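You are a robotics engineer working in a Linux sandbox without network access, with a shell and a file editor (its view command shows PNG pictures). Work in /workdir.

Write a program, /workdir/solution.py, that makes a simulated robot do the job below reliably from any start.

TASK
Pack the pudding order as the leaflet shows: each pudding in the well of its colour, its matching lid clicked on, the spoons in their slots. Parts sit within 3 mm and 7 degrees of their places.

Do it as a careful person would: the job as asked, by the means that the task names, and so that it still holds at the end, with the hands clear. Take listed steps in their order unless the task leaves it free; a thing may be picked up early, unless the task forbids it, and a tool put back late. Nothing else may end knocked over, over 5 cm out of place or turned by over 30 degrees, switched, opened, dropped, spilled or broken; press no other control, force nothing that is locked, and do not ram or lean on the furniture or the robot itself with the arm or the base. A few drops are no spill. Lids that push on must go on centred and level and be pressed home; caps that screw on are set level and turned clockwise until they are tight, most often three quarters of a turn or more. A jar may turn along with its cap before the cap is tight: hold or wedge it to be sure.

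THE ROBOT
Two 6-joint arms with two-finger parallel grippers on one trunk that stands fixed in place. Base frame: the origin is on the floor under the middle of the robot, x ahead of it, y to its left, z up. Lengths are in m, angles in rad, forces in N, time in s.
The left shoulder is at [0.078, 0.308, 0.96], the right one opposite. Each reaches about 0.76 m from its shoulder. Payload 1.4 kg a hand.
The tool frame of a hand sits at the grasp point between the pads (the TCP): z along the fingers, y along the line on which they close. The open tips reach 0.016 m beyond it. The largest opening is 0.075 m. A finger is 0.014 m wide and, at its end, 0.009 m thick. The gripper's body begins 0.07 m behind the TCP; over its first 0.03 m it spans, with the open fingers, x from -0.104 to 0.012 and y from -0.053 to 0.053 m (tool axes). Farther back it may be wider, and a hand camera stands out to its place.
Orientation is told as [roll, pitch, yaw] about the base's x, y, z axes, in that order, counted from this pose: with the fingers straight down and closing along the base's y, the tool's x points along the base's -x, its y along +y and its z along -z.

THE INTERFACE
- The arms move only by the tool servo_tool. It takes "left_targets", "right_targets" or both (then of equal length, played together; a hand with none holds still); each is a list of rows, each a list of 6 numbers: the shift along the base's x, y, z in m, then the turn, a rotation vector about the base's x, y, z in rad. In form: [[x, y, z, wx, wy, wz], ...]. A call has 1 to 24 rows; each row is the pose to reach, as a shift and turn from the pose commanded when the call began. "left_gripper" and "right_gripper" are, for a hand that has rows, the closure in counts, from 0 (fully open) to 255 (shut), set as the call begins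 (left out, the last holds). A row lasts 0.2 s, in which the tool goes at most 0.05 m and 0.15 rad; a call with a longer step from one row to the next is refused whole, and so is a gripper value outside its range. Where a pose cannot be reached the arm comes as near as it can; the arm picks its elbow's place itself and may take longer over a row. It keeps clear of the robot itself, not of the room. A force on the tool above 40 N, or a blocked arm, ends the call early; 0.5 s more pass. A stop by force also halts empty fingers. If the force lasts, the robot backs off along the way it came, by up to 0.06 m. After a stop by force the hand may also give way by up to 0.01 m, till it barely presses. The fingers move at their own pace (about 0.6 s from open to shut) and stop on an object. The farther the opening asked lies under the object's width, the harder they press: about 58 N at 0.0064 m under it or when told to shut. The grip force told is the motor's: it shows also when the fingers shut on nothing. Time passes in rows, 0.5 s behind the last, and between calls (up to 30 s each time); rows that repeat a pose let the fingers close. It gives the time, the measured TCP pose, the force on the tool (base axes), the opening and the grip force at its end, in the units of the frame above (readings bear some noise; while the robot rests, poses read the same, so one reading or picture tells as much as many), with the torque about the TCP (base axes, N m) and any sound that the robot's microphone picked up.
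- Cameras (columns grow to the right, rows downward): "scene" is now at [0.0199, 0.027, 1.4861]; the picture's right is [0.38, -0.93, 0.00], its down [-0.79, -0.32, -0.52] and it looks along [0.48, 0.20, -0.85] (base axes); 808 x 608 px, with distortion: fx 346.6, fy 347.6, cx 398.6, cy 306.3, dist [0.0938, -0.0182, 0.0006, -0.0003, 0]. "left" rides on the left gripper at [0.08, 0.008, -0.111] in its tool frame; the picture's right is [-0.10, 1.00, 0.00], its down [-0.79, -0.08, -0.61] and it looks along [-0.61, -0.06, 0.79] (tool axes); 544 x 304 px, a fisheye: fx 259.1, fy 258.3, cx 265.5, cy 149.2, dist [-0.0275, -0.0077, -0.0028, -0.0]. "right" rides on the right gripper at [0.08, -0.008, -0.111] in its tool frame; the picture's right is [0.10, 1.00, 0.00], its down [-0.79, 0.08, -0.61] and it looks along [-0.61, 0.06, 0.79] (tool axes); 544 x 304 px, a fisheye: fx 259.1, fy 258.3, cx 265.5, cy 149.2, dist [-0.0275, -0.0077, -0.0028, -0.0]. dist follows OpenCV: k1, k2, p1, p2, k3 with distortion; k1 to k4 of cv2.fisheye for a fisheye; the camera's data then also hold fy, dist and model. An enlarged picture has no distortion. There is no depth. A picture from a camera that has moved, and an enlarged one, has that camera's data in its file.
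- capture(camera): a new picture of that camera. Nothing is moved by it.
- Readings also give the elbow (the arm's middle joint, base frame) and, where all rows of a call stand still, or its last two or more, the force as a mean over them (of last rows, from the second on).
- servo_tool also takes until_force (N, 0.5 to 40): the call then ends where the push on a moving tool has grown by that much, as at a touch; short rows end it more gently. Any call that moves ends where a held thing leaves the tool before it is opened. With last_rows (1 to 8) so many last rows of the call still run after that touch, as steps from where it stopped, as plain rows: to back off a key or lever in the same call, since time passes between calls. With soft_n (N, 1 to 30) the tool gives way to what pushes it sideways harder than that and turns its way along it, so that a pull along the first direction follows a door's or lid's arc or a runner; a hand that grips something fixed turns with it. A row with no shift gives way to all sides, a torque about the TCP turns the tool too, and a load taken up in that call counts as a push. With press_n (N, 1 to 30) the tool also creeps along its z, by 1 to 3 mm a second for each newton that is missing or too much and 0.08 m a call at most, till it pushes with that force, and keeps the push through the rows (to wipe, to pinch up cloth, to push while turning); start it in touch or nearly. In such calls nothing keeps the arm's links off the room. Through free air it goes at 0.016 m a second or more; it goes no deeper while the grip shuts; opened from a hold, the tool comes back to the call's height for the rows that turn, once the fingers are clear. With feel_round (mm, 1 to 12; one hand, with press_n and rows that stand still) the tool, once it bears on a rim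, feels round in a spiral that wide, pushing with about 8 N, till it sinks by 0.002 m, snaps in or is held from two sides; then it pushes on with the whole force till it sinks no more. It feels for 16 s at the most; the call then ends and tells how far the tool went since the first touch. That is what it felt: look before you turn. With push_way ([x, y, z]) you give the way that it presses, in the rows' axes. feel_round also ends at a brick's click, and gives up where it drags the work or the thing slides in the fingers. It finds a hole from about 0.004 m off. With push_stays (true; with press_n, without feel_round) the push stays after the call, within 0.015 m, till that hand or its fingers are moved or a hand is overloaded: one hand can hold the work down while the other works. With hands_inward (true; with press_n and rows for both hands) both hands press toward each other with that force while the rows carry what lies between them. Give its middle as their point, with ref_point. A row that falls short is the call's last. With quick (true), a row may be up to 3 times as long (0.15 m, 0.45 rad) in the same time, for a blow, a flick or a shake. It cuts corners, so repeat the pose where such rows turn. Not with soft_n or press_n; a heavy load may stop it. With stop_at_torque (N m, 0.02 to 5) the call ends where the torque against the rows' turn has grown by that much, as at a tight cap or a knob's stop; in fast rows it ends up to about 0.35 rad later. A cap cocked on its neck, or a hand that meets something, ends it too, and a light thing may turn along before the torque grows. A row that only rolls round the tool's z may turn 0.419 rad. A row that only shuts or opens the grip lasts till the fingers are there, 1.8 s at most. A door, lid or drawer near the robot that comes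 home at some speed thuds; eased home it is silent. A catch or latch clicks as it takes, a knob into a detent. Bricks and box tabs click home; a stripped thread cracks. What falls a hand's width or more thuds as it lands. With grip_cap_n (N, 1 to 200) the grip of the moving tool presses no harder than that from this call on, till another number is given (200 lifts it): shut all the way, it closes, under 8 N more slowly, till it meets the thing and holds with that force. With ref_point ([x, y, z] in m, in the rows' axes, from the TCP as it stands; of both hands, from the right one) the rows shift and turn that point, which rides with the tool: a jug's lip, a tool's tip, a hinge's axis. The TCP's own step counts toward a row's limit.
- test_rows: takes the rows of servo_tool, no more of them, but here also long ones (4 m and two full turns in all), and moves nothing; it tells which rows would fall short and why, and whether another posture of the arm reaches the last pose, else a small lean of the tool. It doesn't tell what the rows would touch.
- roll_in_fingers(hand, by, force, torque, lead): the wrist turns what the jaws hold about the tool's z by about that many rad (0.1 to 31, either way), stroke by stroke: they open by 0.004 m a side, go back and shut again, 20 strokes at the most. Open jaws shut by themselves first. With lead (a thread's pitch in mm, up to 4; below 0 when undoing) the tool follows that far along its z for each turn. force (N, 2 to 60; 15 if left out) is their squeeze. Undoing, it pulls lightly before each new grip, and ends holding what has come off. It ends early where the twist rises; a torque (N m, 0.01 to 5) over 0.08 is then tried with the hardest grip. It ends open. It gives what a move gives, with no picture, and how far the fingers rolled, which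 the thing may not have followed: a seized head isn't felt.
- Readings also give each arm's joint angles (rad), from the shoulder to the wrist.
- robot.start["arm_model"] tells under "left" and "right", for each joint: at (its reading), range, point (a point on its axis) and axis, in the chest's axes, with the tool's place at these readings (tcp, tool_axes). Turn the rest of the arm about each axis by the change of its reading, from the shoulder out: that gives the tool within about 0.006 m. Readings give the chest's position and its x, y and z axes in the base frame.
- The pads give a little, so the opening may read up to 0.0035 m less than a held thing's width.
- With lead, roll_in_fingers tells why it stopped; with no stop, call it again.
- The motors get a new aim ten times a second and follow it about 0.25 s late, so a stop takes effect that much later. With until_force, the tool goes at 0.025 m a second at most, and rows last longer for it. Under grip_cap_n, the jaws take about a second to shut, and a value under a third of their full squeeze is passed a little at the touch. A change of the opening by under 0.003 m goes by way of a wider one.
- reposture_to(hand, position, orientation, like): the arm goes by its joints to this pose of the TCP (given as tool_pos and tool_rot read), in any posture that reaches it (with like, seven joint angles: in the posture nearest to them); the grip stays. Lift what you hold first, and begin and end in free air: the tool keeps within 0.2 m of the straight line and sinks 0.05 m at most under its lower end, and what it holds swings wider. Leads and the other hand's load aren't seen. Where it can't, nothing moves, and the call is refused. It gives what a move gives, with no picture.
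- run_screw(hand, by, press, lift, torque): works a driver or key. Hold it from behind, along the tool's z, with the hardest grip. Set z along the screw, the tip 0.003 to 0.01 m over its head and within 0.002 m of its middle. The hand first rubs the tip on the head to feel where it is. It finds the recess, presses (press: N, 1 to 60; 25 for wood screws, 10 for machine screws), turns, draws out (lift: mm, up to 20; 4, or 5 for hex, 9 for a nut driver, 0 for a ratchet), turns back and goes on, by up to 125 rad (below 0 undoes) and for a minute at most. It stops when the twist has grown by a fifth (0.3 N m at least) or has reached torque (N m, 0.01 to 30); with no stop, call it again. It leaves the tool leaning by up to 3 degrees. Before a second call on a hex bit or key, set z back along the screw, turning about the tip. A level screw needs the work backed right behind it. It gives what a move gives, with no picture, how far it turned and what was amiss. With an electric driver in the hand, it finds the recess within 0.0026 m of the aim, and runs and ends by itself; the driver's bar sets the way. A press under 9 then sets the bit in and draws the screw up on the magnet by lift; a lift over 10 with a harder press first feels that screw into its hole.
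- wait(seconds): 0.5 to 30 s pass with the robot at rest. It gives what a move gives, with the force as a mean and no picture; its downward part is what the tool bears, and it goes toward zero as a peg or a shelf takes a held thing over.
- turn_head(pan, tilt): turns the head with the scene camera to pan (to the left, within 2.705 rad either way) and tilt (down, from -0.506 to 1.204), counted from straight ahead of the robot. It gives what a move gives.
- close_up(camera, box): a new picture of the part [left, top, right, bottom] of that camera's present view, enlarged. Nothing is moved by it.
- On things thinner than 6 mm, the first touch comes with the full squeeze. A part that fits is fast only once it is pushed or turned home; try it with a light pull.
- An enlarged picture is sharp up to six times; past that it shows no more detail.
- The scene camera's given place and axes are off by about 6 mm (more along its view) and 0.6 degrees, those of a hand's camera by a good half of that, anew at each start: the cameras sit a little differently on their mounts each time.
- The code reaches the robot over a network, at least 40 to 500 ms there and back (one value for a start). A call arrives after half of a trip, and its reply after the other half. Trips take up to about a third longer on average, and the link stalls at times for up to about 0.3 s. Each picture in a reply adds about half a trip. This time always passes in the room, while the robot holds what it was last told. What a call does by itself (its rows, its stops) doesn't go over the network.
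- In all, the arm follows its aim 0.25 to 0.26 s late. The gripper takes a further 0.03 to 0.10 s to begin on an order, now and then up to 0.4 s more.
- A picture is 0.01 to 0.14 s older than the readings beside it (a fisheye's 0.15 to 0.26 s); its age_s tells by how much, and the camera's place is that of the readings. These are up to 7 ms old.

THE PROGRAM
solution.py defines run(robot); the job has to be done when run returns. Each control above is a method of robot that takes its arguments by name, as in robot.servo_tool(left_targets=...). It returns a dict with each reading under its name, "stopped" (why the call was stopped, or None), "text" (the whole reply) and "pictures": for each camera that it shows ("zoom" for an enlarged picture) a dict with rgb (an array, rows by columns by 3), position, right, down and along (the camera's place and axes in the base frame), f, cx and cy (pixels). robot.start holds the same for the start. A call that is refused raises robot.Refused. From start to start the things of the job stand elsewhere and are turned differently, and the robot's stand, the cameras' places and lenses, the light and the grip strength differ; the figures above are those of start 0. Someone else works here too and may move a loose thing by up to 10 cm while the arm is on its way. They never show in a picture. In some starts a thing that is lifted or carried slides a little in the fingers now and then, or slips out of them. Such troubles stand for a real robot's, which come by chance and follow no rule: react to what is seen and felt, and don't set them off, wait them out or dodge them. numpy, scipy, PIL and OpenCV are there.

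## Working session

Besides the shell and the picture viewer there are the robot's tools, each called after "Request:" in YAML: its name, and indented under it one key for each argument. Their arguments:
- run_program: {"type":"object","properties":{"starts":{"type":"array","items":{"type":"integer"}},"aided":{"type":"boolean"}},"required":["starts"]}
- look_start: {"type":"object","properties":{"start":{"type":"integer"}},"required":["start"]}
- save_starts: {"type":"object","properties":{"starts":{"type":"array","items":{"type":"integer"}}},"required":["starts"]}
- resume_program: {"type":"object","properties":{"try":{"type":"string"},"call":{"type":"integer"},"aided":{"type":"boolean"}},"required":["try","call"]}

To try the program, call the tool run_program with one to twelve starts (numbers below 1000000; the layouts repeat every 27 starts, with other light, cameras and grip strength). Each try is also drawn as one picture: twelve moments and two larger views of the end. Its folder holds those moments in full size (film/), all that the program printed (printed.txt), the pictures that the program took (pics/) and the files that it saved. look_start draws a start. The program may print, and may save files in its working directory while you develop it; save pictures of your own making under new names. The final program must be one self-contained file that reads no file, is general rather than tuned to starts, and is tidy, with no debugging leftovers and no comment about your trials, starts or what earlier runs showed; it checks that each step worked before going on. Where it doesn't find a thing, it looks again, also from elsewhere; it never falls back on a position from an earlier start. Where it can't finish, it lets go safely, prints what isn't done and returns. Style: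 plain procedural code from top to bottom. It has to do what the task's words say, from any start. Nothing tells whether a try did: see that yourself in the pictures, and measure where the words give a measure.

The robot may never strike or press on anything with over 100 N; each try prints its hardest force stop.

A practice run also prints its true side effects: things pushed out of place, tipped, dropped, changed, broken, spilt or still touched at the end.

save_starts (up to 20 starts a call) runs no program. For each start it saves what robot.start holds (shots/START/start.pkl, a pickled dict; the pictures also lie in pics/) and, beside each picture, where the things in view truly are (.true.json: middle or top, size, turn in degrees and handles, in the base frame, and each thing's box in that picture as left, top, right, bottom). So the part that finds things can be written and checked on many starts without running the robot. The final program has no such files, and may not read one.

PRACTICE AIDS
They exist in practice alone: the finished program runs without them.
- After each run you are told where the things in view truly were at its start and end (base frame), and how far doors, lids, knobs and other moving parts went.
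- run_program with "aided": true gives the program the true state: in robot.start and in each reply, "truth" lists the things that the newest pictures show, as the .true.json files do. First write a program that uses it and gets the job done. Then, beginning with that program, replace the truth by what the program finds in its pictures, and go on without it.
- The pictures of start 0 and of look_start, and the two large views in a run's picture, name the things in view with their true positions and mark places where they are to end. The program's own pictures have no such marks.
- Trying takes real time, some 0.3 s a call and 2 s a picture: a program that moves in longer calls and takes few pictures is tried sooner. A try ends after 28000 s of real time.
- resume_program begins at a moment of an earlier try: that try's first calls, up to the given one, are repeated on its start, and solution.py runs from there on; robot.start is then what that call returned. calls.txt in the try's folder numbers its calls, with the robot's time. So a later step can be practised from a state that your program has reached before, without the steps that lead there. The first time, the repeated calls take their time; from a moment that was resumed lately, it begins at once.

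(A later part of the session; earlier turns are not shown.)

```bash
cd /workdir; cat src/50_plan.py src/60_move.py
```

```text
# ---------------------------------------------------------------- reach and clearance

def strain(world, arm, tools):
    """0 for poses well within the arm's range, rising to 1 at its limits and above 1 beyond them."""
    posture = arm_posture(arm, reading_for(world, arm, tools))
    slack = np.minimum(posture["joints"] - JOINT_LOW, JOINT_HIGH - posture["joints"]).min(1)
    return np.maximum(0, np.maximum(1 - (posture["spare"] + 0.002) / 0.03, 1 - slack / 0.2))


def hand_spheres(opening):
    """The hand as spheres in the tool frame: x, y, z, radius, and 1 for those that may skim the board."""
    plate = [(-0.005, 0.016), (-0.013, 0.008), (-0.021, 0), (-0.029, -0.008), (-0.037, -0.016), (-0.045, -0.025),
             (-0.056, -0.033), (-0.067, -0.04), (-0.085, -0.046), (-0.104, -0.052), (-0.008, -0.002),
             (-0.014, -0.017), (-0.027, -0.032)] + [(0.006, z) for z in (0.016, 0.004, -0.01, -0.025, -0.04, -0.056)]
    spheres = [(x, side * (opening / 2 + thickness), z, 0, z > -0.012)
               for x, z in plate for side in (1, -1) for thickness in (0, max(0.009, 0.007 - 0.36 * z))]
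    spheres += [(x, y, -0.076, 0.015, 0) for x in (-0.09, -0.06, -0.03, -0.003) for y in (-0.04, 0, 0.04)]
    spheres += [(-0.044, 0, z, radius, 0) for z, radius in ((-0.115, 0.034), (-0.16, 0.036), (-0.21, 0.05), (-0.24, 0.05))]
    spheres += [(x, 0, -0.111, 0.012, 0) for x in (0.025, 0.05)] + [(0.078, y, -0.111, 0.016, 0) for y in (0.008, -0.008)]
    return np.array(spheres)


def part_spheres(kind, grip):
    if kind == "spoon":
        spheres = [(0, 0, z, 0.005, 0) for z in np.arange(0.005, 0.07, 0.012)] + [(0, 0, 0.081, 0.012, 0)]
    else:
        rings = [(0.016, 0.007), (0.019, 0.03), (0.021, 0.054)] if kind == "cup" else [(0.024, 0.007)]
        spheres = [(x, y, z, 0.007, 0) for radius, z in rings for x, y in outline(radius, count=12)]
    spheres = np.array(spheres)
    return np.c_[placed(grip, spheres[:, :3]), spheres[:, 3:]]


def clearance(poses, tools, spheres, without=()):
    """For each tool pose, the least gap between these spheres and the room, counted up to 0.05."""
    points = tools[:, None, :3, 3] + spheres[:, :3] @ tools[:, :3, :3].transpose(0, 2, 1)
    height = points[..., 2] - BOARD_Z
    gaps = np.where((spheres[:, 4] > 0) & (height > 0), 0.05, height)
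    if BOARD in poses:
        back = seen_from(poses[BOARD], points)[..., 0]
        gaps = np.min([gaps, LEAFLET_X + 0.3 * height - back, np.maximum(SHELF_X - back, SHELF_Z - points[..., 2])], 0)
    for name in named(poses, "deck", "base", *CARRIER, "stand", *PARTS):
        near = length(points - middle(poses, name)) < {"deck": np.inf, "base": 0.2, "plate": 0.2}.get(name[0], 0.11)
        if name not in without and near.any():
            gaps[near] = np.minimum(gaps[near], distance_to(name[0], seen_from(poses[name], points[near])))
    return np.minimum((gaps - spheres[:, 3]).min(1), 0.05)


# ---------------------------------------------------------------- grasps
# A station is how one arm, with one grasp, works at a site.

PICK_MARGIN, PUT_MARGIN = 0.011, 0.006
REGRASP_COST = 6


@functools.cache
def grasps(kind):
    """Ways to hold a part: the tool's pose in the part's frame, the width held, a cost and the squeeze."""
    choices = []

    def add(point, yaw, degrees, width, cost, force=LIGHT_GRIP):
        tool = pose_of(point, tool_axes(yaw, np.radians(degrees)))
        choices.append({"tool": tool, "width": width, "cost": cost, "force": force})

    if kind == "cup":
        for degrees in (-30, -15, 0, 12, 22, 32, 42, 50, 58, 65):
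            add([0, 0, 0.048 + 0.004 * (degrees > 45)], 0, degrees, 0.053, ((degrees - 15) / 30) ** 2, FULL_GRIP)
        for short, degrees in itertools.product((0.007, 0.013, 0.018, 0.022), (60, 65, 69, 72)):
            width = 2 * np.sqrt(0.0265 ** 2 - max(0, short - 0.016) ** 2)
            add([-short, 0, 0.054 + 0.016 * np.cos(np.radians(degrees))], 0, degrees, width, 2 + 0.01 * (1000 * short) ** 2)
    if kind == "lid":
        for degrees in (-25, -18, -10, 0, 10, 18, 25, 32, 40, 50):
            corner = tool_axes(0, np.radians(degrees)) @ [0.006 if degrees >= 0 else -0.005, 0, 0.016]
            ahead = np.copysign(0.0055 * (1 - abs(degrees) / 50), degrees)
            add(np.array([-ahead, 0, 0.003]) - corner, 0, degrees, 0.06, ((degrees - 10) / 25) ** 2, FULL_GRIP)
    if kind == "spoon":
        for degrees in (-20, -10, 0, 10, 20, 30, 40, 50, 58, 65, 71, 77):
            short = 0.007 + 0.005 * (degrees > 70)
            point = np.array([0, 0, 0.079]) - tool_axes(np.pi / 2, np.radians(degrees)) @ [-0.001, 0, short]
            add(point, np.pi / 2, degrees, 0.003, ((degrees - 10) / 35) ** 2)
        for degrees, skew in [*itertools.product((45, 60, 70), (0, -0.15, 0.15)), *itertools.product([78], np.linspace(-0.4, 0.4, 9))]:
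            add([0, 0, 0.08] - tool_axes(skew, np.radians(degrees)) @ UP * 0.009, skew, degrees, 0.022, 10 + 40 * skew ** 2)
    return choices


def opening_for(grasp, margin):
    return min(FULL_OPENING, grasp["width"] + 2 * margin)


def depth_in(holder):
    """How far a part must rise to come free of its holder."""
    return {"stand": 0.028, "slot": 0.028, "well": 0.024, "cup": 0.007}[holder[0]] if holder else 0.0


def stations(world, poses, name, site, margin):
    """The best station at a site for each arm and grasp, among the turns that the part's symmetry allows."""
    kind, found = name[0], []
    without = [name, site["holder"], ("well", name[1]) if site["holder"] else None]
    for arm in ARMS:
        if kind == "spoon":
            spins = [0, np.pi]
        else:
            outward = (site["pose"][:3, 3] - ARM_BASE[arm]) @ site["pose"][:3, :3]
            spins = np.arctan2(outward[1], outward[0]) + np.radians(np.arange(-180, 180, 15))
        frames = np.array([site["pose"] @ spin(angle) for angle in spins])
        for grasp in grasps(kind):
            spheres = hand_spheres(opening_for(grasp, margin))

            def rate(tools, shifts):
                tried = np.concatenate([shifted(tools, shift) for shift in shifts])
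                load = strain(world, arm, tried).reshape(len(shifts), -1).max(0)
                gap = np.zeros(len(tools))
                if (load < 1).any():
                    gaps = clearance(poses, tried[np.tile(load < 1, len(shifts))], spheres, without)
                    gap[load < 1] = gaps.reshape(len(shifts), -1).min(0)
                costs = 5 * load ** 3 + 200 * np.maximum(0, load - 0.75) ** 2 + 8 * np.maximum(0, 1 - gap / 0.016) ** 2
                return np.where(gap > 0.001, costs, np.inf)

            tools = frames @ grasp["tool"]
            joints = arm_posture(arm, tools)["joints"]
            costs = rate(tools, [0 * UP, (depth_in(site["holder"]) + 0.012) * UP])
            costs += 0.15 * joints[:, 5] ** 2 + 0.5 * joints[:, 4] ** 2
            best = {"cost": np.inf}
            for number in np.argsort(costs)[:4]:
                if costs[number] < best["cost"]:
                    back = -tools[number, :3, 2]
                    ways = np.array([UP, unit(UP + back), back])
                    extra = 0.5 * rate(tools[[number] * 3], [0.02 * ways, 0.045 * ways]) + (0, 0.05, 0.1)
                    if costs[number] + extra.min() < best["cost"]:
                        best = {"cost": costs[number] + extra.min(), "arm": arm, "grasp": grasp, "site": site,
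                                "turn": spin(spins[number]), "way": ways[extra.argmin()]}
            best["cost"] += 0.5 * world["failed"].count((name, arm, id(grasp)))
            found.append(best)
    return found


def best_transfer(name, picks, puts):
    """The cheapest arm and grasp that serve at both sites."""
    costs = [pick["cost"] + put["cost"] + grasp["cost"] for pick, put, grasp in zip(picks, puts, grasps(name[0]) * 2)]
    number = int(np.argmin(costs))
    return {"cost": costs[number], "name": name, "pick": picks[number], "put": puts[number]}


def site_of(world, name):
    return {"pose": world["poses"][name], "holder": world["holder"][name]}


def next_spoon(world, spoons, slots):
    """The spoon and slot that come first in the cheapest order of filling these slots."""
    def scene(waiting, filled):
        poses = {name: pose for name, pose in world["poses"].items() if name not in spoons or name in waiting}
        return {**poses, **{("spoon", slot): site_in(poses, slot)["pose"] for slot in filled}}

    @functools.cache
    def picks(spoon, waiting):
        return stations(world, scene(waiting, ()), spoon, site_of(world, spoon), PICK_MARGIN)

    @functools.cache
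    def puts(slot, filled):
        return stations(world, scene((), filled), ("spoon", None), site_in(world["poses"], slot), PUT_MARGIN)

    @functools.cache
    def cheapest(waiting, free):
        options = [(0.0, None, None)] * (not waiting or not free)
        for spoon, slot in itertools.product(waiting, free):
            beside = tuple(other for other in waiting if length(middle(world["poses"], other) - middle(world["poses"], spoon)) < 0.2)
            first = best_transfer(spoon, picks(spoon, beside), puts(slot, tuple(other for other in slots if other not in free)))
            rest = cheapest(tuple(other for other in waiting if other != spoon), tuple(other for other in free if other != slot))
            options.append((min(first["cost"], 100 + len(waiting)) + rest[0], spoon, slot))
        return min(options, key=lambda option: option[0])

    return cheapest(tuple(spoons), tuple(slots))[1:]


def spare_sites(world, name):
    """Places to set a part down on the way: empty stands for a spoon, else the roomiest spots on the board."""
    poses = world["poses"]
    if name[0] == "spoon":
        return [site_in(poses, stand) for stand in named(poses, "stand") if stand not in world["holder"].values()]
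    xs, ys = (np.arange(low + 0.045, high - 0.045, 0.01) for low, high in (BOARD_X, BOARD_Y))
    spots = placed(poses[BOARD], [(x, y, 0.005) for x in xs for y in ys])
    room = np.min([distance_to(other[0], seen_from(poses[other], spots))
                   for other in named(poses, "deck", "plate", "stand", *PARTS)], 0)
    sites = []
    while room.max() > 0.045 and len(sites) < 10:
        sites.append(site_on_board(spots[room.argmax()]))
        room[length(spots - spots[room.argmax()]) < 0.07] = 0
    return sites


def plan_transfer(world, name, holder):
    """The next transfer that brings a part to this holder. It may only take the part to a spare site from which
    another grasp or the other arm does better, or take a loose part out of the way."""
    poses = world["poses"]

    def picks(part, scene):
        return stations(world, scene, part, site_of(world, part), PICK_MARGIN)

    def picking_cost(scene):
        return min(pick["cost"] + grasp["cost"] for pick, grasp in zip(picks(name, scene), grasps(name[0]) * 2))

    own, puts = picks(name, poses), stations(world, poses, name, site_in(poses, holder), PUT_MARGIN)
    best = best_transfer(name, own, puts)
    for site in spare_sites(world, name) if best["cost"] > REGRASP_COST else ():
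        there = stations(world, poses, name, site, PICK_MARGIN)
        first = best_transfer(name, own, there)
        first["cost"] += REGRASP_COST + best_transfer(name, there, puts)["cost"]
        best = min(best, first, key=lambda plan: plan["cost"])
    for other in named(poses, "cup", "lid") if best["cost"] > REGRASP_COST else ():
        if other == name or world["holder"][other] or length(middle(poses, other) - middle(poses, name)) > 0.25:
            continue
        bar = picking_cost(poses) - REGRASP_COST
        if picking_cost({key: pose for key, pose in poses.items() if key != other}) < bar:
            aside, options = picks(other, poses), []
            for site in spare_sites(world, other):
                first = best_transfer(other, aside, stations(world, poses, other, site, PICK_MARGIN))
                options.append({**first, "cost": first["cost"] + picking_cost({**poses, other: site["pose"]})})
            return min((plan for plan in options if plan["cost"] < bar), key=lambda plan: plan["cost"], default=best)
    return best
# ---------------------------------------------------------------- moving

def servo(robot, world, arm, rows, opening=None, **options):
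    hand = world[arm]
    if opening is not None:
        options[arm + "_gripper"] = int(round(255 * (1 - opening / FULL_OPENING)))
    reply = robot.servo_tool(**{arm + "_targets": np.asarray(rows).tolist()}, **options)
    take_readings(world, reply)
    if "snap" in (reply.get("heard") or ""):
        world["snapped"].add(hand["holds"])
    if reply["stopped"]:
        raise Setback(f"the {arm} arm was stopped: {reply['stopped']}")
    if hand["holds"] and hand["opening"] < 0.5 * hand["held width"] - 0.0003:
        raise Setback("it has slipped in the fingers")


def between(arm, start, end, shares):
    """Tool poses on a line that is straight, but for a bend round the arm's own base. The yaw goes round the way
    that the wrist allows, and apart from the tilt."""
    def yaw(tool):
        outward = tool[:3, 3] - ARM_BASE[arm]
        azimuth = np.arctan2(outward[1], outward[0])
        return azimuth + wrapped(heading(tool) - azimuth)

    shares, swing = np.asarray(shares)[:, None], yaw(end) - yaw(start)
    twist = twist_between(start, nudged(end, np.r_[0, 0, 0, -swing * UP]))
    tools = nudged(nudged(np.tile(start, (len(shares), 1, 1)), shares * twist), shares * np.r_[0, 0, 0, swing * UP])
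    tools = np.concatenate([tools, [start, end]])
    away = (tools[:, :3, 3] - ARM_BASE[arm]) * (1, 1, 0)
    room = length(away) + np.minimum(0, 0.07 + (tools[:, :3, :3] @ CAMERA_IN_TOOL * unit(away)).sum(1))
    return shifted(tools, unit(away) * np.maximum(0, min(0.19, *room[-2:]) - room)[:, None])[:-2]


def path_through(world, arm, corners, speed):
    """Poses, a row apart, on straight lines through these corners. The path slows down at each corner and
    bends toward the shoulder where the arm would be stretched."""
    path = [world["poses"]["hand", arm]]
    for corner in corners:
        dense = between(arm, path[-1], corner, np.linspace(0, 1, 9))
        steps = np.array([twist_between(*pair) for pair in zip(dense, dense[1:])])
        count = int(np.ceil(10 * max(length(steps[:, :3]).max() / (0.2 * speed), length(steps[:, 3:]).max() / 0.14)))
        ramp = np.minimum(np.arange(1, count + 2), np.arange(count + 1, 0, -1)).clip(max=max(1, count / 5))
        path += [path[-1]] * (len(path) > 1) + list(between(arm, path[-1], corner, np.cumsum(ramp) / ramp.sum()))
    path = np.array(path)
    spare = arm_posture(arm, reading_for(world, arm, path))["spare"]
    from_ends = np.maximum(0, length(path[:, None, :3, 3] - path[[0, -1], :3, 3]) - 0.03)
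    missing = (np.maximum(spare[[0, -1]], -0.001) + 0.3 * from_ends).min(1).clip(max=0.015) - spare
    path[1:] = shifted(path, 1.1 * np.maximum(0, missing)[:, None] * unit((ARM_BASE[arm] - path[:, :3, 3]) * (1, 1, 0)))[1:]
    return path


def glide(robot, world, arm, corners, opening=None, speed=0.22):
    """Go through these poses. Tells whether the arm kept up."""
    path = reading_for(world, arm, path_through(world, arm, corners, speed))
    readings = [path[0]]
    for start, end in zip(path, path[1:]):
        step = twist_between(start, end)
        count = 1 + int(max(length(step[:3]) / 0.049, length(step[3:]) / 0.148))
        readings += [nudged(start, step * (part + 1) / count) for part in range(count)]
    for first in range(0, len(readings) - 1, 21):
        rows = [twist_between(readings[first], row) for row in readings[first + 1:first + 22]]
        servo(robot, world, arm, rows, None if first else opening)
        behind = twist_between(world[arm]["reading"], readings[first + len(rows)])
        if length(behind[:3]) > 0.03 or length(behind[3:]) > 0.15:
            return False
    return True


def route(world, arm, goal, opening):
    """Corners of a way to a pose: up, across as low as is safe, and down."""
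    poses, hand = world["poses"], world[arm]
    start, spheres = poses["hand", arm], hand_spheres(opening)
    if hand["holds"]:
        spheres = np.vstack([spheres, part_spheres(hand["holds"][0], hand["grip"])])
    best = (np.inf, [goal])
    for level in np.arange(min(start[2, 3], goal[2, 3]), BOARD_Z + 0.28, 0.012):
        if level < best[0]:
            corners = [shifted(end, UP * (level - end[2, 3])) for end in (start, goal) if level > end[2, 3] + 0.005] + [goal]
            path = path_through(world, arm, corners, 0.07)
            gaps = clearance(poses, path, spheres, [hand["holds"]])
            aside = length(path[:, None, :2, 3] - path[[0, -1], :2, 3])
            wanted = np.where(path[:, 2, 3] > level - 0.006, 0.024, (gaps[[0, -1]] + 0.3 * aside).min(1).clip(max=0.024))
            cost = level + 20 * max(0, (wanted - gaps).max()) + 0.2 * max(0, strain(world, arm, path).max() - 0.9)
            best = min(best, (cost, corners), key=lambda option: option[0])
    return best[1]


def travel(robot, world, arm, goal, opening=None):
    for _ in range(3):
        if glide(robot, world, arm, route(world, arm, goal, max(world[arm]["opening"], opening or 0)), opening):
            return
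    raise Setback(f"the {arm} arm does not get there")


def park(robot, world, arm):
    """Fold the arm away to its side, out of the other's way and of the scene camera's sight."""
    azimuth = np.radians(75) * np.sign(ARM_BASE[arm][1])
    spot = pose_of(ARM_BASE[arm] + turn(UP * azimuth) @ [0.205, 0, -0.015], tool_axes(azimuth, 0.07))
    above = (world["poses"]["hand", arm] - spot)[:3, 3]
    if length(above) > 0.05:
        if above[2] > 0.015:
            glide(robot, world, arm, [shifted(world["poses"]["hand", arm], -above[2] * UP)])
        travel(robot, world, arm, spot)


def home_in(robot, world, arm, goal, within, point=(0, 0, 0)):
    """Correct the soft arm until a point of the tool frame is that near its place for the goal pose."""
    for rounds_left in range(5, -1, -1):
        tool = world["poses"]["hand", arm]
        off, twist = placed(goal, point) - placed(tool, point), twist_between(tool, goal)
        if not rounds_left or (length(off / within) < 1 and length(twist[3:]) < 0.025):
            return off
        twist[3:] *= 0.6
        twist[:3] = 0.8 * off - np.cross(twist[3:], tool[:3, :3] @ point)
        twist /= max(1, length(twist[:3]) / 0.01, length(twist[3:]) / 0.1)
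        servo(robot, world, arm, [twist, twist])


def push_down(robot, world, arm, distance, sideways=(0, 0)):
    """Aim that far down, slowly. Gives how far the tool stays behind its aim, which is what it presses with."""
    before, count = world[arm]["reading"][2, 3], int(np.ceil(abs(distance) / 0.006))
    servo(robot, world, arm, np.outer(np.arange(1, count + 1) / count, [*sideways, -distance, 0, 0, 0]))
    return distance - (before - world[arm]["reading"][2, 3])
```

```bash
cd /workdir; cat src/70_job.py; cat dbg.py
```

```text
# ---------------------------------------------------------------- picking and placing

def corners_of(pose, kind):
    half = 0.012 if kind == "spoon" else 0.03
    return placed(pose, [(x, y, z) for x in (-half, half) for y in (-half, half) for z in (0, HEIGHT[kind])])


def release(robot, world, station):
    """Open the fingers a little and draw the hand back."""
    arm = station["arm"]
    world[arm]["holds"] = None
    servo(robot, world, arm, [np.zeros(6)], opening_for(station["grasp"], PUT_MARGIN), grip_cap_n=FULL_GRIP)
    glide(robot, world, arm, [shifted(world["poses"]["hand", arm], station["way"] * 0.05)], speed=0.1)


def pick(robot, world, name, station):
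    """Check the part from close by, move in and close the fingers on it."""
    arm, grasp, hand, poses = station["arm"], station["grasp"], world[station["arm"]], world["poses"]
    planned, standoff = poses[name], 0.06 if name[0] == "lid" else 0.045

    def tool(distance):
        return shifted(poses[name] @ station["turn"] @ grasp["tool"], station["way"] * distance)

    expected = strain(world, arm, tool(0)[None])[0]
    travel(robot, world, arm, tool(standoff), opening_for(grasp, PICK_MARGIN))
    for _ in range(3):
        if name not in look(robot, world, arm, corners_of(poses[name], name[0]), name):
            forget(world, name)
            raise Setback("it is not where it was seen")
        if length(poses[name][:3, 3] - planned[:3, 3]) > 0.012:
            raise Setback("it has been moved")
        if strain(world, arm, tool(0)[None])[0] > min(1.0, max(0.75, expected + 0.15)):
            raise Setback("it is a farther stretch than it seemed")
        off = twist_between(poses["hand", arm], tool(standoff))
        if length(np.cross(off[:3], station["way"])) < 0.01 and length(off[3:]) < 0.04:
            break
        glide(robot, world, arm, [tool(standoff)])

    # A stretched arm moves by fits and starts, so it goes in a few corrected steps.
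    steps = (0.035, 0.024, 0.012) if strain(world, arm, tool(0)[None])[0] > 0.4 else ()
    glide(robot, world, arm, [tool(0.035)] + [tool(0.002)] * (not steps), speed=0.08)
    for distance in steps:
        home_in(robot, world, arm, tool(distance), 0.004)
    if length(home_in(robot, world, arm, tool(0), 0.0025) / (0.005, 0.005, 0.007)) > 1:
        raise Setback("the fingers do not get to it")
    grip = inverse(poses["hand", arm]) @ poses[name] @ station["turn"]
    servo(robot, world, arm, [np.zeros(6)], 0.0, grip_cap_n=grasp["force"])
    if hand["opening"] < EMPTY_OPENING or abs(hand["opening"] - grasp["width"]) > 0.006:
        raise Setback("the fingers did not close on it")
    grip[1, 3] -= placed(grip, grasp["tool"][:3, 3])[1]
    hand.update({"holds": name, "grip": grip, "held width": hand["opening"]})
    world["holder"][name] = ("hand", arm)
    world["snapped"].discard(name)


def lift(robot, world, station):
    """Draw the held part straight up from its site, in corrected steps as long as it could jam."""
    arm, poses, site = station["arm"], world["poses"], station["site"]
    name, depth = world[arm]["holds"], depth_in(site["holder"])
    start, resting = poses["hand", arm], site["pose"][2, 3]
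    for _ in range(8):
        height = poses[name][2, 3] - resting
        if height > depth + 0.008:
            return
        goal = height + 0.02 if height < depth - 0.015 else depth + 0.022
        goal += poses["hand", arm][2, 3] - height - start[2, 3]
        glide(robot, world, arm, [shifted(start, UP * goal)], speed=0.08)
    raise Setback("it does not come free")


def press_home(robot, world, arm, name, seat):
    """Lower the held part onto its seat, press lightly and ease off again. Tells whether it got there. A spoon
    that catches would turn in the fingers and wedge, so it is hardly pressed; once half in, it drops by itself."""
    must_snap = name[0] == "lid" and seat[2, 3] > BOARD_Z + LID_SEAT
    limit, enough = (0.011, 0.014) if name[0] == "spoon" else (0.04 if must_snap else 0.025, 0.007)
    pressing = 0.0
    for _ in range(10):
        off = seat[:3, 3] - world["poses"][name][:3, 3]
        arrived = name in world["snapped"] if must_snap else off[2] > -0.003 and pressing > 0.004
        if arrived or pressing > limit - 0.004:
            break
        distance = np.clip(0.01 - off[2], 0.004, limit - max(0, pressing))
        pressing += push_down(robot, world, arm, distance, 0.5 * off[:2].clip(-0.002, 0.002) * (off[2] > -0.02 or pressing > 0.003))
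    if pressing > 0.004:
        push_down(robot, world, arm, -pressing)
    return name in world["snapped"] if must_snap else world["poses"][name][2, 3] - seat[2, 3] < enough


def put(robot, world, name, station):
    """Carry the held part over a site, line it up by sight, press it in and let go."""
    arm, hand, poses, holder = station["arm"], world[station["arm"]], world["poses"], station["site"]["holder"]
    mouth, within = depth_in(holder), {"spoon": 0.001, "cup": 0.002, "lid": 0.001}[name[0]] if holder else 0.005
    # A tilted hand gives way forward when it meets something, so a spoon is aimed a little short.
    short = pose_of([0, -0.0018 * station["grasp"]["tool"][1, 2] * (name[0] == "spoon"), 0])

    def seat(height=0.0):
        return shifted((site_in(poses, holder) if holder else station["site"])["pose"] @ station["turn"], UP * height)

    def tool(height):
        return seat(mouth + height) @ short @ inverse(hand["grip"])

    travel(robot, world, arm, tool(0.022))
    for attempt in range(10 if name[0] == "spoon" else 5):
        points = np.vstack([corners_of(poses[name], name[0]), ball(seat()[:3, 3], 0.04), ball(seat(-0.03)[:3, 3], 0.04)])
        hidden = not holder or not in_sight(poses, arm, holder)
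        seen = look(robot, world, arm, np.vstack([points, ball(seat()[:3, 3], 0.08 * hidden)]), holder)
        off = twist_between(poses[name], seat(mouth) @ short)
        if name not in seen or not (hidden or holder in seen) or length(off[:2]) > 0.012 or length(off[3:]) > 0.06:
            glide(robot, world, arm, [tool(0.022 + 0.015 * (name not in seen) * (attempt % 2 == 0))], speed=0.1)
            continue
        if off[2] < -0.012 or length(off[:2] @ seat()[:2, :2] / (0.0014, 0.002)) > 1:
            if off[2] < -0.012:
                glide(robot, world, arm, [tool(0.008)], speed=0.06)
            home_in(robot, world, arm, tool(0.005), (within, within, 0.005), hand["grip"][:3, 3])
            if name[0] == "spoon":
                continue
        if press_home(robot, world, arm, name, seat()):
            poses[name], world["holder"][name] = seat(), holder
            return release(robot, world, station)
        lift(robot, world, {**station, "site": {"pose": seat(0.004), "holder": holder}})
    raise Setback("it does not go into its place" if name in seen else "it is not seen in the hand")


def still_held(robot, world, arm):
    """Whether the hand still has its part. The pads may close all the way on a spoon, so that takes a look."""
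    hand, name = world[arm], world[arm]["holds"]
    if name:
        take_readings(world, robot.wait(seconds=1))
        hand["held width"] = hand["opening"]
        if hand["opening"] < EMPTY_OPENING and name not in look(robot, world, arm, corners_of(world["poses"][name], name[0])):
            hand["holds"] = None
            forget(world, name)
    return bool(hand["holds"])


def set_down(robot, world, arm):
    """Lower the held part until it rests on whatever is below."""
    name, pressing = world[arm]["holds"], 0.0
    while pressing < 0.018 and world["poses"][name][2, 3] > BOARD_Z - 0.02:
        pressing += push_down(robot, world, arm, 0.012)
    push_down(robot, world, arm, -pressing)


def carry(robot, world, name, source, target):
    """Bring the held part to its target. If it will not go in, it is taken back to where it came from."""
    for station in (target, target, source):
        try:
            lift(robot, world, source)
            put(robot, world, name, station)
        except Setback:
            if not still_held(robot, world, source["arm"]):
                raise
        else:
            if station is target:
                return
            raise Setback("it does not go into its place")
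    set_down(robot, world, source["arm"])
    raise Setback("it goes neither into its place nor back")


def transfer(robot, world, plan):
    """Move a part as planned. Whatever happens, the hand ends up empty."""
    name, arm = plan["name"], plan["pick"]["arm"]
    try:
        pick(robot, world, name, plan["pick"])
        carry(robot, world, name, plan["pick"], plan["put"])
    except (Setback, robot.Refused):
        world["failed"].append((name, arm, id(plan["pick"]["grasp"])))
        if world[arm]["holds"]:
            forget(world, name)
        release(robot, world, plan["pick"])
        raise


# ---------------------------------------------------------------- the job

MOST_FAILURES = 5


def hover(robot, world, arm, place):
    """Bring the open hand to where its camera looks down at a place. Tells whether the arm has such a pose."""
    outward = unit((place - ARM_BASE[arm]) * (1, 1, 0))
    tools = np.array([pose_of(place + 0.17 * UP - (0.17 * np.tan(tilt + 0.38) - 0.035) * outward,
                              tool_axes(np.arctan2(outward[1], outward[0]), tilt)) for tilt in np.arange(-0.3, 0.8, 0.1)])
    usable = (strain(world, arm, tools) < 0.3) & (clearance(world["poses"], tools, hand_spheres(FULL_OPENING)) > 0.025)
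    if usable.any():
        travel(robot, world, arm, tools[usable][0], FULL_OPENING)
    return usable.any()


def calibrate(robot, world, arm, name):
    """Before a hand's first job, measure how its camera sits and how far off it reads, at the carrier or the part."""
    for place in (middle(world["poses"], PLATE), world["poses"][name][:3, 3]):
        if hover(robot, world, arm, place):
            calibrate_mount(robot, world, arm)
            if look(robot, world, arm, ball(place, 0.11)):
                world[arm]["calibrated"] = True
                return
    raise Setback(f"the {arm} hand does not find its bearings")


def search_by_hand(robot, world, wanted):
    """Look over the board with the hands' cameras for parts that the scene camera does not show."""
    poses = world["poses"]
    places = [placed(poses[BOARD], (x, y, 0)) for y in (-0.22, 0.22, 0.0) for x in (-0.08, 0.055, 0.19)]
    for place in places:
        if all(name in poses for name in wanted):
            return
        arm, other = sorted(ARMS, key=lambda side: length(place - ARM_BASE[side]))
        park(robot, world, other)
        if hover(robot, world, arm, place):
            look(robot, world, arm, ball(place, 0.14))
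            view = take_view(robot, world, arm, ball(place, 0.17))
            for name in sorted(set(wanted) - set(poses), key=lambda part: part[0]):
                seek(world, [view], name)


def note_done(world, seen):
    """Count those of these parts as done that sit in their places as they should."""
    poses = world["poses"]
    for name in named(seen, *PARTS):
        holder = world["holder"].get(name)
        if holder == ("cup", name[1]) and name in world["snapped"]:
            world["done"].add(name)
        elif holder and (holder[0] == "slot" or holder == ("well", name[1])):
            off = middle(poses, name) - middle({name: site_in(poses, holder)["pose"]}, name)
            if length(off) < 0.003 and lean(poses[name]) < np.radians(6):
                world["done"].add(name)


def take_stock(robot, world, failures):
    """Clear the view and find all parts. Gives those that can be packed next, in the leaflet's order."""
    def clear_view():
        for arm in ARMS:
            park(robot, world, arm)

    clear_view()
    note_done(world, survey(robot, world))
    missing = [name for name in ORDER if name not in world["poses"] and failures[name] < MOST_FAILURES]
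    if missing:
        search_by_hand(robot, world, missing)
        failures.update(name for name in missing if name not in world["poses"])
        clear_view()
    return [name for name in ORDER if name not in world["done"] and failures[name] < MOST_FAILURES
            and (name[0] != "lid" or ("cup", name[1]) in world["done"])]


def next_step(world, waiting):
    """The part to pack next, and its holder. The spoons are alike, so any of them may go into any slot."""
    name = waiting[0]
    spoons = [spoon for spoon in named(waiting, "spoon") if spoon in world["poses"]]
    if not spoons:
        return name, (HOME[name[0]], name[1])
    for spoon in spoons:
        if world["holder"][spoon] in named(world["poses"], "slot"):
            return spoon, world["holder"][spoon]
    return next_spoon(world, spoons, [slot for slot in named(world["poses"], "slot") if slot not in world["holder"].values()])


def pack(robot, world, name, holder):
    """Make the next move toward putting a part into its holder, and check the result."""
    if name not in world["poses"]:
        raise Setback("it is not found")
    plan = plan_transfer(world, name, holder)
    if plan["cost"] == np.inf:
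        raise Setback("it is out of reach")
    if not world[plan["pick"]["arm"]]["calibrated"]:
        return calibrate(robot, world, plan["pick"]["arm"], plan["name"])
    transfer(robot, world, plan)
    if plan["put"]["site"]["holder"] == holder:
        note_done(world, look(robot, world, plan["put"]["arm"], corners_of(world["poses"][name], name[0]), name))
        if name not in world["done"]:
            raise Setback("it is not seen to sit right")


def run(robot):
    world, failures = new_world(robot.start), collections.Counter()
    for _ in range(60):
        name = ("the", "survey")
        try:
            waiting = take_stock(robot, world, failures)
            if not waiting:
                break
            name, holder = next_step(world, waiting)
            pack(robot, world, name, holder)
        except (Setback, robot.Refused) as setback:
            print(*name, "-", setback)
            failures[name] += 1
            if failures["the", "survey"] >= MOST_FAILURES:
                break
    left = [f"{kind} {label}" for kind, label in ORDER if (kind, label) not in world["done"]]
    print("Not packed: " + ", ".join(left) if left else "The order is packed.")


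# ================= DEV ONLY =================
import pickle, time, traceback, copy
LOG=open('say.txt','w'); FITS=[]; ST={'t':0,'pic':0,'world':None,'calls':0,'real':time.time()}
def say(*a): print(f"[{ST['calls']} {ST['t']:.0f}]",*a,file=LOG,flush=True)
def mm(v): return np.round(np.asarray(v)*1000,1).tolist()
def dg(v): return np.round(np.degrees(v),1).tolist()
def nm(n): return f"{n[0]}:{n[1]}" if n else None
class Spy:
    def __init__(s,r): s.r=r; s.start=r.start; s.Refused=r.Refused
    def __getattr__(s,k):
        def call(**kw):
            ST['calls']+=1
            rep=getattr(s.r,k)(**kw)
            ST['t']=rep.get('time',ST['t'])
            if k=='close_up': ST['pic']+=1
            if 'truth' in rep and k=='close_up': ST['truth']=rep['truth']
            if k=='wait': say('  wait',mm(rep['left_gripper_width']),mm(rep['right_gripper_width']),rep.get('heard'))
            if k=='servo_tool':
                a='left' if 'left_targets' in kw else 'right'; rows=np.array(kw[a+'_targets']); h=ST['world'][a]
                got=twist_between(h['reading'],read_pose(rep,a))
                ex={x:y for x,y in rep.items() if x not in s.start and 'mean' not in x and 'allow' not in x and x not in('truth',)}
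                say('  servo',a[0],len(rows),'cmd',mm(rows[-1,:3]),dg(rows[-1,3:]),'miss',mm(got[:3]-rows[-1,:3]),dg(got[3:]-rows[-1,3:]),'F',rep[a+'_wrist_force'],'w',mm(rep[a+'_gripper_width']),rep[a+'_finger_force'],{x:y for x,y in kw.items() if 'targets' not in x} or '',rep['stopped'] or '',ex or '')
            return rep
        return call
def wrap(name):
    def deco(f):
        old=globals()[name]; globals()[name]=lambda *a,**k: f(old,*a,**k)
    return deco
@wrap('new_world')
def _(old,*a): ST['world']=old(*a); return ST['world']
@wrap('close_up')
def _(old,*a): v=old(*a); v['id']=ST['pic']; return v
@wrap('fit')
def _(old,poses,views,names,movers,sweeps=()):
    sv=lambda v:{k:x for k,x in v.items() if k!='image'}
    rec=dict(holder=dict(ST['world']['holder']),call=ST['calls'],poses=dict(poses),views=[sv(v) for v in views],names=list(names),movers=copy.deepcopy(movers),sweeps=[(v['id'],list(g),s) for v,g,s in sweeps])
    out=old(poses,views,names,movers,sweeps); rec.update(out=out[0],support=out[1],truth=ST.get('truth'),reading={a:ST['world'][a]['reading'] for a in ARMS}); FITS.append(rec); ST['fit']=rec; ST['movers']=movers
    return out
def sup(rec,least=15): return ' '.join(f"{c[0]}/{n[0][:2]}{str(n[1])[:3]}={v[1]/v[0]:.2f}" for (c,n),v in rec['support'].items() if v[0]>least and (n[0] in PARTS or n[0]=='finger'))
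@wrap('look')
def _(old,robot,world,arm,points,target=None,**k):
    held=world[arm]['holds']; g=world[arm]['grip']; out=old(robot,world,arm,points,target,**k); r=ST['fit']; H=('hand',arm)
    d=twist_between(r['poses'][H],r['out'][H]); b=twist_between(world[arm]['reading'],world['poses'][H]); s=''
    if target in r['poses']: e=twist_between(r['poses'][target],r['out'][target]); s+=f" target {mm(e[:3])} {dg(e[3:])}"
    if held: e=twist_between(g,inverse(r['out'][H])@r['out'][held]); s+=f" inhand {mm(e[:3])} {dg(e[3:])}"
    fx=named(r['names'],*CARRIER,'stand')
    say('LOOK',f'fit{len(FITS)-1}',arm[0],nm(target),'ok' if out else 'FAIL','hand',mm(d[:3]),dg(d[3:]),'bias',mm(b[:3]),dg(b[3:]),s,'fix',[round(float(backing(r['support'],v['camera'][1],fx)),2) for v in r['views']],sup(r))
    return out
@wrap('calibrate_mount')
def _(old,robot,world,arm): old(robot,world,arm); say('MOUNT',f'fit{len(FITS)-1}',arm,mm(world[arm]['mount'][:3,3]-world[arm]['given mount'][:3,3]),sup(ST['fit']))
@wrap('survey')
def _(old,robot,world):
    n=len(FITS); before=dict(world['poses']); out=old(robot,world); P=world['poses']; k=[i for i in range(n,len(FITS)) if len(FITS[i]['views'])==2][-1]; r=FITS[k]
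    say('SURVEY',f'fit{k}','fits',len(FITS)-n,'carrier',round(backing(r['support'],'scene',named(P,'well','slot')),2),mm(twist_between(r['poses'][PLATE],P[PLATE])[:2]),sup(r),'unconfirmed',[nm(x) for x in ORDER if x not in out],'new',{nm(x):(mm(P[x][:2,3]),nm(world['holder'][x])) for x in out if x in P and x[0]!='stand' and (x not in before or length(P[x][:3,3]-before[x][:3,3])>0.005)})
    pickle.dump(FITS,open('fits.pkl','wb')); return out
@wrap('seek')
def _(old,world,views,name):
    n=len(FITS); old(world,views,name); sh=sorted([(round(float(backing(r['support'],views[0]['camera'][1],[name])),2),n+i) for i,r in enumerate(FITS[n:])],reverse=True)
    say('  seek',nm(name),views[0]['camera'][1],len(sh),sh[:4],name in world['poses'])
@wrap('forget')
def _(old,world,name): say('FORGET',nm(name)); old(world,name)
@wrap('search_by_hand')
def _(old,robot,world,wanted): say('HANDSEARCH',wanted); old(robot,world,wanted)
def st(s): return (s['arm'][0],round(np.degrees(np.arccos(-s['grasp']['tool'][2,2]))),s['grasp']['width'],'spin',dg(heading(s['site']['pose']@s['turn']@s['grasp']['tool'])),'cost',round(s['cost'],1),nm(s['site']['holder']))
@wrap('pick')
def _(old,robot,world,name,s): say('PICK',nm(name),*st(s),mm(world['poses'][name][:3,3]),'real',round(time.time()-ST['real'])); return old(robot,world,name,s)
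@wrap('put')
def _(old,robot,world,name,s): say('PUT',nm(name),*st(s)); return old(robot,world,name,s)
@wrap('home_in')
def _(old,*a,**k): c=ST['calls']; o=old(*a,**k); say(' homed',mm(o),'in',ST['calls']-c); return o
@wrap('pack')
def _(old,robot,world,name,holder):
    try: old(robot,world,name,holder)
    finally:
        P=world['poses']; h=world['holder'].get(name); pickle.dump(FITS,open('fits.pkl','wb'))
        if h and h[0]!='hand': say(' SEAT',nm(name),nm(h),mm(middle(P,name)-middle({name:site_in(P,h)['pose']},name)),dg(lean(P[name])),name in world['done'])
_init=Setback.__init__
def _say(s,*a): say('RAISE',*a); Exception.__init__(s,*a)
Setback.__init__=_say
def guarded(old,robot):
    try: old(Spy(robot))
    except Exception: say(traceback.format_exc()); print(traceback.format_exc()[-200:])
    finally:
        say('END real',round(time.time()-ST['real']),'cpu',round(time.process_time())); pickle.dump(FITS,open('fits.pkl','wb')); pickle.dump(ST['world'],open('world.pkl','wb'))
wrap('run')(guarded)
```

```bash
cd /workdir; cat reach.py; cat lg.sh; ls runs | tail -20
```

```text
from dev import *
FL=dict(green='matcha',yellow='mango',pink='berry',brown='cocoa')
def truth_things(T):
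    sp=[t for t in T if 'spoon' in t['name']]; R=turn(UP*np.radians(sp[0]['yaw']+90)); c=np.mean([t['centre'] for t in sp],0)-R@[0.13,0,0]; c[2]=BOARD_Z
    P={**carrier_poses(pose_of(c,R)),**board_poses(pose_of(c,R))}
    for i in range(4): P['spoon',i]=P['stand',i]
    for t in T:
        n=t['name'].split()
        if n[-1]=='pudding': P['cup',n[0]]=pose_of([*t['centre'][:2],BOARD_Z])
        if n[-1]=='lid': P['lid',FL[n[0]]]=pose_of([*t['centre'][:2],BOARD_Z])
    return P
def truth_world(s):
    w=new_world(pickle.load(open(f'shots/{s}/start.pkl','rb')))
    w['poses'].update(truth_things(json.load(open(f'shots/{s}/pics/000_scene.true.json'))['things']))
    for n in named(w['poses'],*PARTS): w['holder'][n]=('stand',n[1]) if n[0]=='spoon' else None
    return w
def spr(p):
    v=[arm_posture(q['arm'],(q['site']['pose']@q['turn']@q['grasp']['tool'])[None])['spare'][0]*1000 for q in (p['pick'],p['put'])]
    return f'({v[0]:.0f},{v[1]:.0f})' if min(v)<25 else ''
def d(p):
    if p['cost']==np.inf: return 'NONE'
    g=p['pick']['grasp']; R=g['tool']; t=round(np.degrees(np.arccos(-R[2,2])))
    return f"{p['pick']['arm'][0]}{t}{'E%d'%round(np.degrees(heading(R))) if g['width']==0.022 else ''}{'s%d'%round(-R[0,3]*1000) if p['name'][0]=='cup' and R[0,3] else ''}:{p['cost']:.0f}{spr(p)}"
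def do(w,n,h,out):
    for k in range(4):
        p=plan_transfer(w,n,h); m=p['name']; out.append(('' if m==n else f'[{m[0]}{m[1]}]')+d(p))
        s=p['put']['site'] if p['cost']<np.inf else site_in(w['poses'],h)
        w['poses'][m],w['holder'][m]=s['pose'],s['holder']
        if s['holder']==h: break
        out[-1]+='>>'
if __name__=='__main__':
  for s in eval(sys.argv[1]):
    w=truth_world(s); out=[]; t=time.time(); sp=[('spoon',i) for i in range(4)]; sl=[('slot',i) for i in range(4)]
    while sp:
        a,b=next_spoon(w,sp,sl); out.append(f'{a[1]}>{b[1]}'); do(w,a,b,out); sp.remove(a); sl.remove(b)
    t1=time.time()-t
    for k,h in(('cup','well'),('lid','cup')):
        out.append('|')
        for f in WELLS:
            if (k,f) in w['poses'] and (h,f) in w['poses']: do(w,(k,f),(h,f),out)
    print(s,' '.join(out),round(t1),round(time.time()-t),flush=True)
#!/bin/bash
# lg.sh run from to [width]
sed -n "$2,$3p" runs/$1*/say.txt | sed "s/, /,/g; s/np.float64//g; s/{'stops so far': [0-9]*}//; s/{'[a-z]* hand out of reach.*/OOR/; s/stopped in row.*/STOP/; s/'grip_cap_n'/cap/; s/'[a-z]*_gripper'/g/" | cut -c1-${4:-230}
019_start61
019_start63
019_start66
019_start68
019_start72
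019_start73
019_start74
020_start55
021_start55
021_start63
021_start72
021_start74
022_start55
022_start60
022_start63
022_start72
022_start73
022_start74
022_start84
022_start88
```

```bash
cd /workdir; ls -d runs/*start66 runs/*start39; grep "RAISE\|PICK\|PUT\|FORGET\|SEAT" runs/0*_start66/say.txt | cut -c1-220 | head -60
```

```text
runs/013_start39
runs/014_start39
runs/015_start39
runs/019_start66
[9 50]  SEAT spoon:3 stand:1 [0.0, -0.0, -0.1] 0.1 False
[12 60] PICK spoon:3 l 70 0.022 spin -45.0 cost 0.5 stand:1 [742.5, 92.0, 747.9] real 293
[26 110] PUT spoon:3 l 70 0.022 spin -44.7 cost 2.2 slot:0
[38 128]  SEAT spoon:3 slot:0 [1.2, -0.6, 0.4] 1.1 True
[46 162]  SEAT spoon:0 stand:2 [0.2, -0.0, 0.1] 0.5 False
[50 174] PICK spoon:0 r 40 0.003 spin 44.8 cost 0.1 stand:2 [489.3, -164.4, 748.0] real 512
[58 208] PUT spoon:0 r 40 0.003 spin 45.2 cost 0.1 slot:1
[70 226]  SEAT spoon:0 slot:1 [2.7, 0.5, 0.6] 3.0 True
[74 237] PICK spoon:2 l 78 0.022 spin -22.6 cost 0.5 stand:0 [785.0, 134.5, 748.0] real 640
[85 269] RAISE the left arm was stopped: stopped in row 3 (left hand): the held thing left the tool; the commanded pose is now the measured one
[90 271] FORGET spoon:2
[127 357] PICK spoon:1 r 30 0.003 spin 45.4 cost 0.1 stand:3 [446.7, -207.2, 748.2] real 868
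[135 377] PUT spoon:1 r 30 0.003 spin 45.4 cost 0.0 slot:3
[146 396]  SEAT spoon:1 slot:3 [1.8, -1.2, 0.3] 3.0 True
[181 474] PICK spoon:2 r 30 0.003 spin 45.4 cost 0.5 slot:2 [572.5, -19.8, 752.4] real 1091
[185 482] FORGET spoon:2
[185 482] RAISE it is not where it was seen
[221 565] PICK spoon:2 r 30 0.003 spin 44.8 cost 0.9 slot:2 [572.4, -19.7, 752.2] real 1228
[224 571] FORGET spoon:2
[224 571] RAISE it is not where it was seen
[260 657] PICK spoon:2 r 30 0.003 spin 45.7 cost 1.4 slot:2 [572.4, -19.7, 752.6] real 1369
[264 664] FORGET spoon:2
[264 664] RAISE it is not where it was seen
[269 681] PICK cup:matcha l 32 0.053 spin -2.4 cost 0.0 None [551.4, 279.7, 747.9] real 1413
[276 705] PUT cup:matcha l 32 0.053 spin -23.9 cost 0.0 well:matcha
[285 721]  SEAT cup:matcha well:matcha [0.3, -0.6, 0.4] 0.2 True
[289 730] PICK cup:mango r 58 0.053 spin 68.4 cost 0.5 None [658.6, -41.2, 748.3] real 1491
[297 758] PUT cup:mango r 58 0.053 spin 34.2 cost 0.0 well:mango
[308 777]  SEAT cup:mango well:mango [0.7, 0.3, 0.2] 0.2 True
[312 788] PICK cup:cocoa r 22 0.053 spin 35.3 cost 0.2 None [581.4, -107.7, 748.6] real 1588
[318 812] PUT cup:cocoa r 22 0.053 spin 43.5 cost 0.0 well:cocoa
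[327 828]  SEAT cup:cocoa well:cocoa [0.7, -0.2, 0.5] 0.1 True
[331 838] PICK cup:berry l 60 0.053 spin -0.8 cost 0.0 None [761.3, 291.1, 748.2] real 1664
[339 864] PUT cup:berry l 60 0.053 spin -35.2 cost 0.1 well:berry
[350 883]  SEAT cup:berry well:berry [-0.2, 0.1, 0.3] 0.5 True
[353 892] PICK lid:matcha r 40 0.06 spin -49.6 cost 0.7 None [506.4, -217.8, 747.9] real 1743
[359 913] PUT lid:matcha r 40 0.06 spin 20.7 cost 0.2 cup:matcha
[370 933]  SEAT lid:matcha cup:matcha [0.7, 0.2, -0.3] 0.3 True
[374 942] PICK lid:mango l 25 0.06 spin -57.3 cost 0.0 None [359.0, -166.2, 747.8] real 1820
[381 967] PUT lid:mango l 25 0.06 spin -33.0 cost 0.0 cup:mango
[390 982]  SEAT lid:mango cup:mango [1.1, -0.7, -0.9] 0.2 True
[394 990] PICK lid:cocoa l 10 0.06 spin -61.4 cost 0.0 None [272.8, -91.3, 747.8] real 1888
[398 1005] FORGET lid:cocoa
[398 1005] RAISE it is not where it was seen
[404 1020] PICK lid:cocoa l 18 0.06 spin -58.2 cost 0.0 None [270.7, -40.0, 748.0] real 1928
[410 1044] PUT lid:cocoa l 18 0.06 spin -30.9 cost 0.0 cup:cocoa
[418 1058]  SEAT lid:cocoa cup:cocoa [0.6, -0.4, -0.6] 0.4 True
[421 1065] PICK lid:berry l 10 0.06 spin -104.0 cost 0.2 None [424.6, -52.0, 747.8] real 1996
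[428 1090] PUT lid:berry l 10 0.06 spin -20.2 cost 0.0 cup:berry
[439 1110]  SEAT lid:berry cup:berry [1.1, -0.4, -0.3] 0.1 True
```

```bash
cd /workdir; export OMP_NUM_THREADS=1 OPENBLAS_NUM_THREADS=1; n=$(grep -n "PICK spoon:2 l 78" runs/019_start66/say.txt | cut -d: -f1); ./lg.sh 019_start66 $n $((n+22)) 260; time python3 reach.py "[12]"
```

```text
[74 237] PICK spoon:2 l 78 0.022 spin -22.6 cost 0.5 stand:0 [785.0,134.5,748.0] real 640
[75 251]   servo l 21 cmd [643.3,-340.4,-115.7] [36.1,-69.3,-81.3] miss [-3.3,-0.3,4.5] [-0.6,-0.1,-0.0] F [-7.7,2.0,1.2] w 44.1 0.0 {g: 105}  
[76 252]   servo l 2 cmd [23.0,-12.3,-4.1] [-0.9,-2.4,-3.4] miss [2.8,-0.6,0.0] [0.3,-0.2,0.4] F [-5.9,1.2,0.4] w 44.1 0.1   
[78 252] LOOK fit95 l spoon:2 ok hand [1.1,-2.5,-0.1] [-0.2,-0.2,0.1] bias [-2.0,-0.4,-3.1] [-1.5,1.1,0.5]  target [-0.2,-0.0,0.1] [-0.1,0.0,-0.3] fix [0.88,0.96] l/sp2=0.97 s/sp2=1.00
[79 257]   servo l 8 cmd [-0.0,3.4,-47.4] [0.0,0.3,-0.6] miss [1.6,-1.2,-1.9] [-0.2,0.5,-0.4] F [6.0,-0.8,-1.5] w 44.1 0.1   
[79 257]  homed [-1.6,1.2,-0.1] in 0
[80 260]   servo l 1 cmd [0.0,0.0,0.0] [0.0,0.0,0.0] miss [0.7,0.5,0.8] [0.1,-0.5,0.1] F [0.0,0.4,0.3] w 19.5 14.8 {cap: 18,g: 255}  
[81 262]   servo l 3 cmd [-0.1,0.1,20.0] [0.0,0.0,-0.0] miss [-1.8,1.5,-11.2] [0.2,0.8,0.0] F [-7.3,1.7,1.3] w 19.3 16.2   
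[82 264]   servo l 3 cmd [1.7,-1.5,20.0] [-0.2,-0.8,-0.0] miss [-1.2,0.1,-6.5] [0.2,0.8,0.0] F [-1.2,-0.6,-0.5] w 18.4 15.5   
[83 266]   servo l 4 cmd [1.1,-0.1,26.9] [-0.2,-0.8,-0.0] miss [-3.8,2.6,-24.2] [0.6,3.3,0.6] F [5.7,-0.4,-2.9] w 18.4 15.7   
[84 267]   servo l 3 cmd [3.8,-2.6,24.4] [-0.6,-3.3,-0.6] miss [-6.0,1.9,-22.9] [0.6,3.3,0.4] F [6.2,-0.3,-4.4] w 18.4 15.2   
[85 269]   servo l 3 cmd [6.0,-1.9,22.9] [-0.6,-3.3,-0.4] miss [7.5,-2.6,41.4] [-0.9,-4.8,-0.1] F [2.0,0.0,1.9] w 1.8 0.2  STOP
[85 269] RAISE the left arm was stopped: STOP
[86 271]   wait 0.1 14.9 None
[90 271] LOOK fit101 l None FAIL hand [-4.1,5.1,-4.3] [0.2,0.1,0.0] bias [-1.7,-0.4,-3.2] [-1.5,1.1,0.4]  inhand [1.7,0.3,-3.2] [-0.0,1.3,0.1] fix [0.0,0.0] l/sp2=0.00 s/sp2=0.21
[90 271] FORGET spoon:2
[91 277]   servo l 1 cmd [0.0,0.0,0.0] [0.0,0.0,0.0] miss [0.3,0.2,-0.3] [-0.0,0.1,-0.1] F [-1.8,0.2,0.0] w 33.6 0.0 {cap: 200,g: 139}  
[92 279]   servo l 5 cmd [-0.4,-0.1,50.0] [-0.0,-0.0,0.0] miss [-0.3,-0.0,-12.9] [0.2,1.0,-0.0] F [-7.6,1.1,-0.4] w 33.6 0.1   
[93 284]   servo l 21 cmd [-653.0,342.1,29.9] [-34.3,75.1,80.9] miss [0.4,0.1,7.7] [0.6,-0.6,0.4] F [0.2,-1.1,-1.0] w 33.6 0.1   
[94 286]   servo l 2 cmd [-23.6,12.4,1.2] [-2.6,0.8,3.5] miss [0.2,-1.1,-0.5] [0.0,-0.2,0.1] F [-1.1,-0.7,-1.1] w 33.6 0.0   
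[96 286]   seek spoon:2 scene 10 [(0.56,106),(0.32,103),(0.23,108),(0.21,104)] False
[96 286]   seek spoon:2 scene 10 [(0.56,116),(0.32,113),(0.23,118),(0.21,114)] False
[96 286] SURVEY fit102 fits 21 carrier 0.96 [0.0,0.1] s/cumat=0.93 s/cuman=0.87 s/cucoc=0.92 s/cuber=0.98 s/limat=0.92 s/liman=0.94 s/licoc=0.98 s/liber=0.92 s/sp0=0.97 s/sp1=0.96 s/sp3=0.97 unconfirmed ['spoon:2'] new {}
12 1>0 l70E0:13(18,117) 0>3 l78E23:19(23,168) 2>1 r40:1 3>2 r30:1(194,25) | l32:0 r65s7:3 r22:0(22,45) l65s7:3 | r40:2(138,20) l25:0 l10:0 l10:0 28 35
real	0m36.245s
user	0m35.375s
sys	0m0.180s
```

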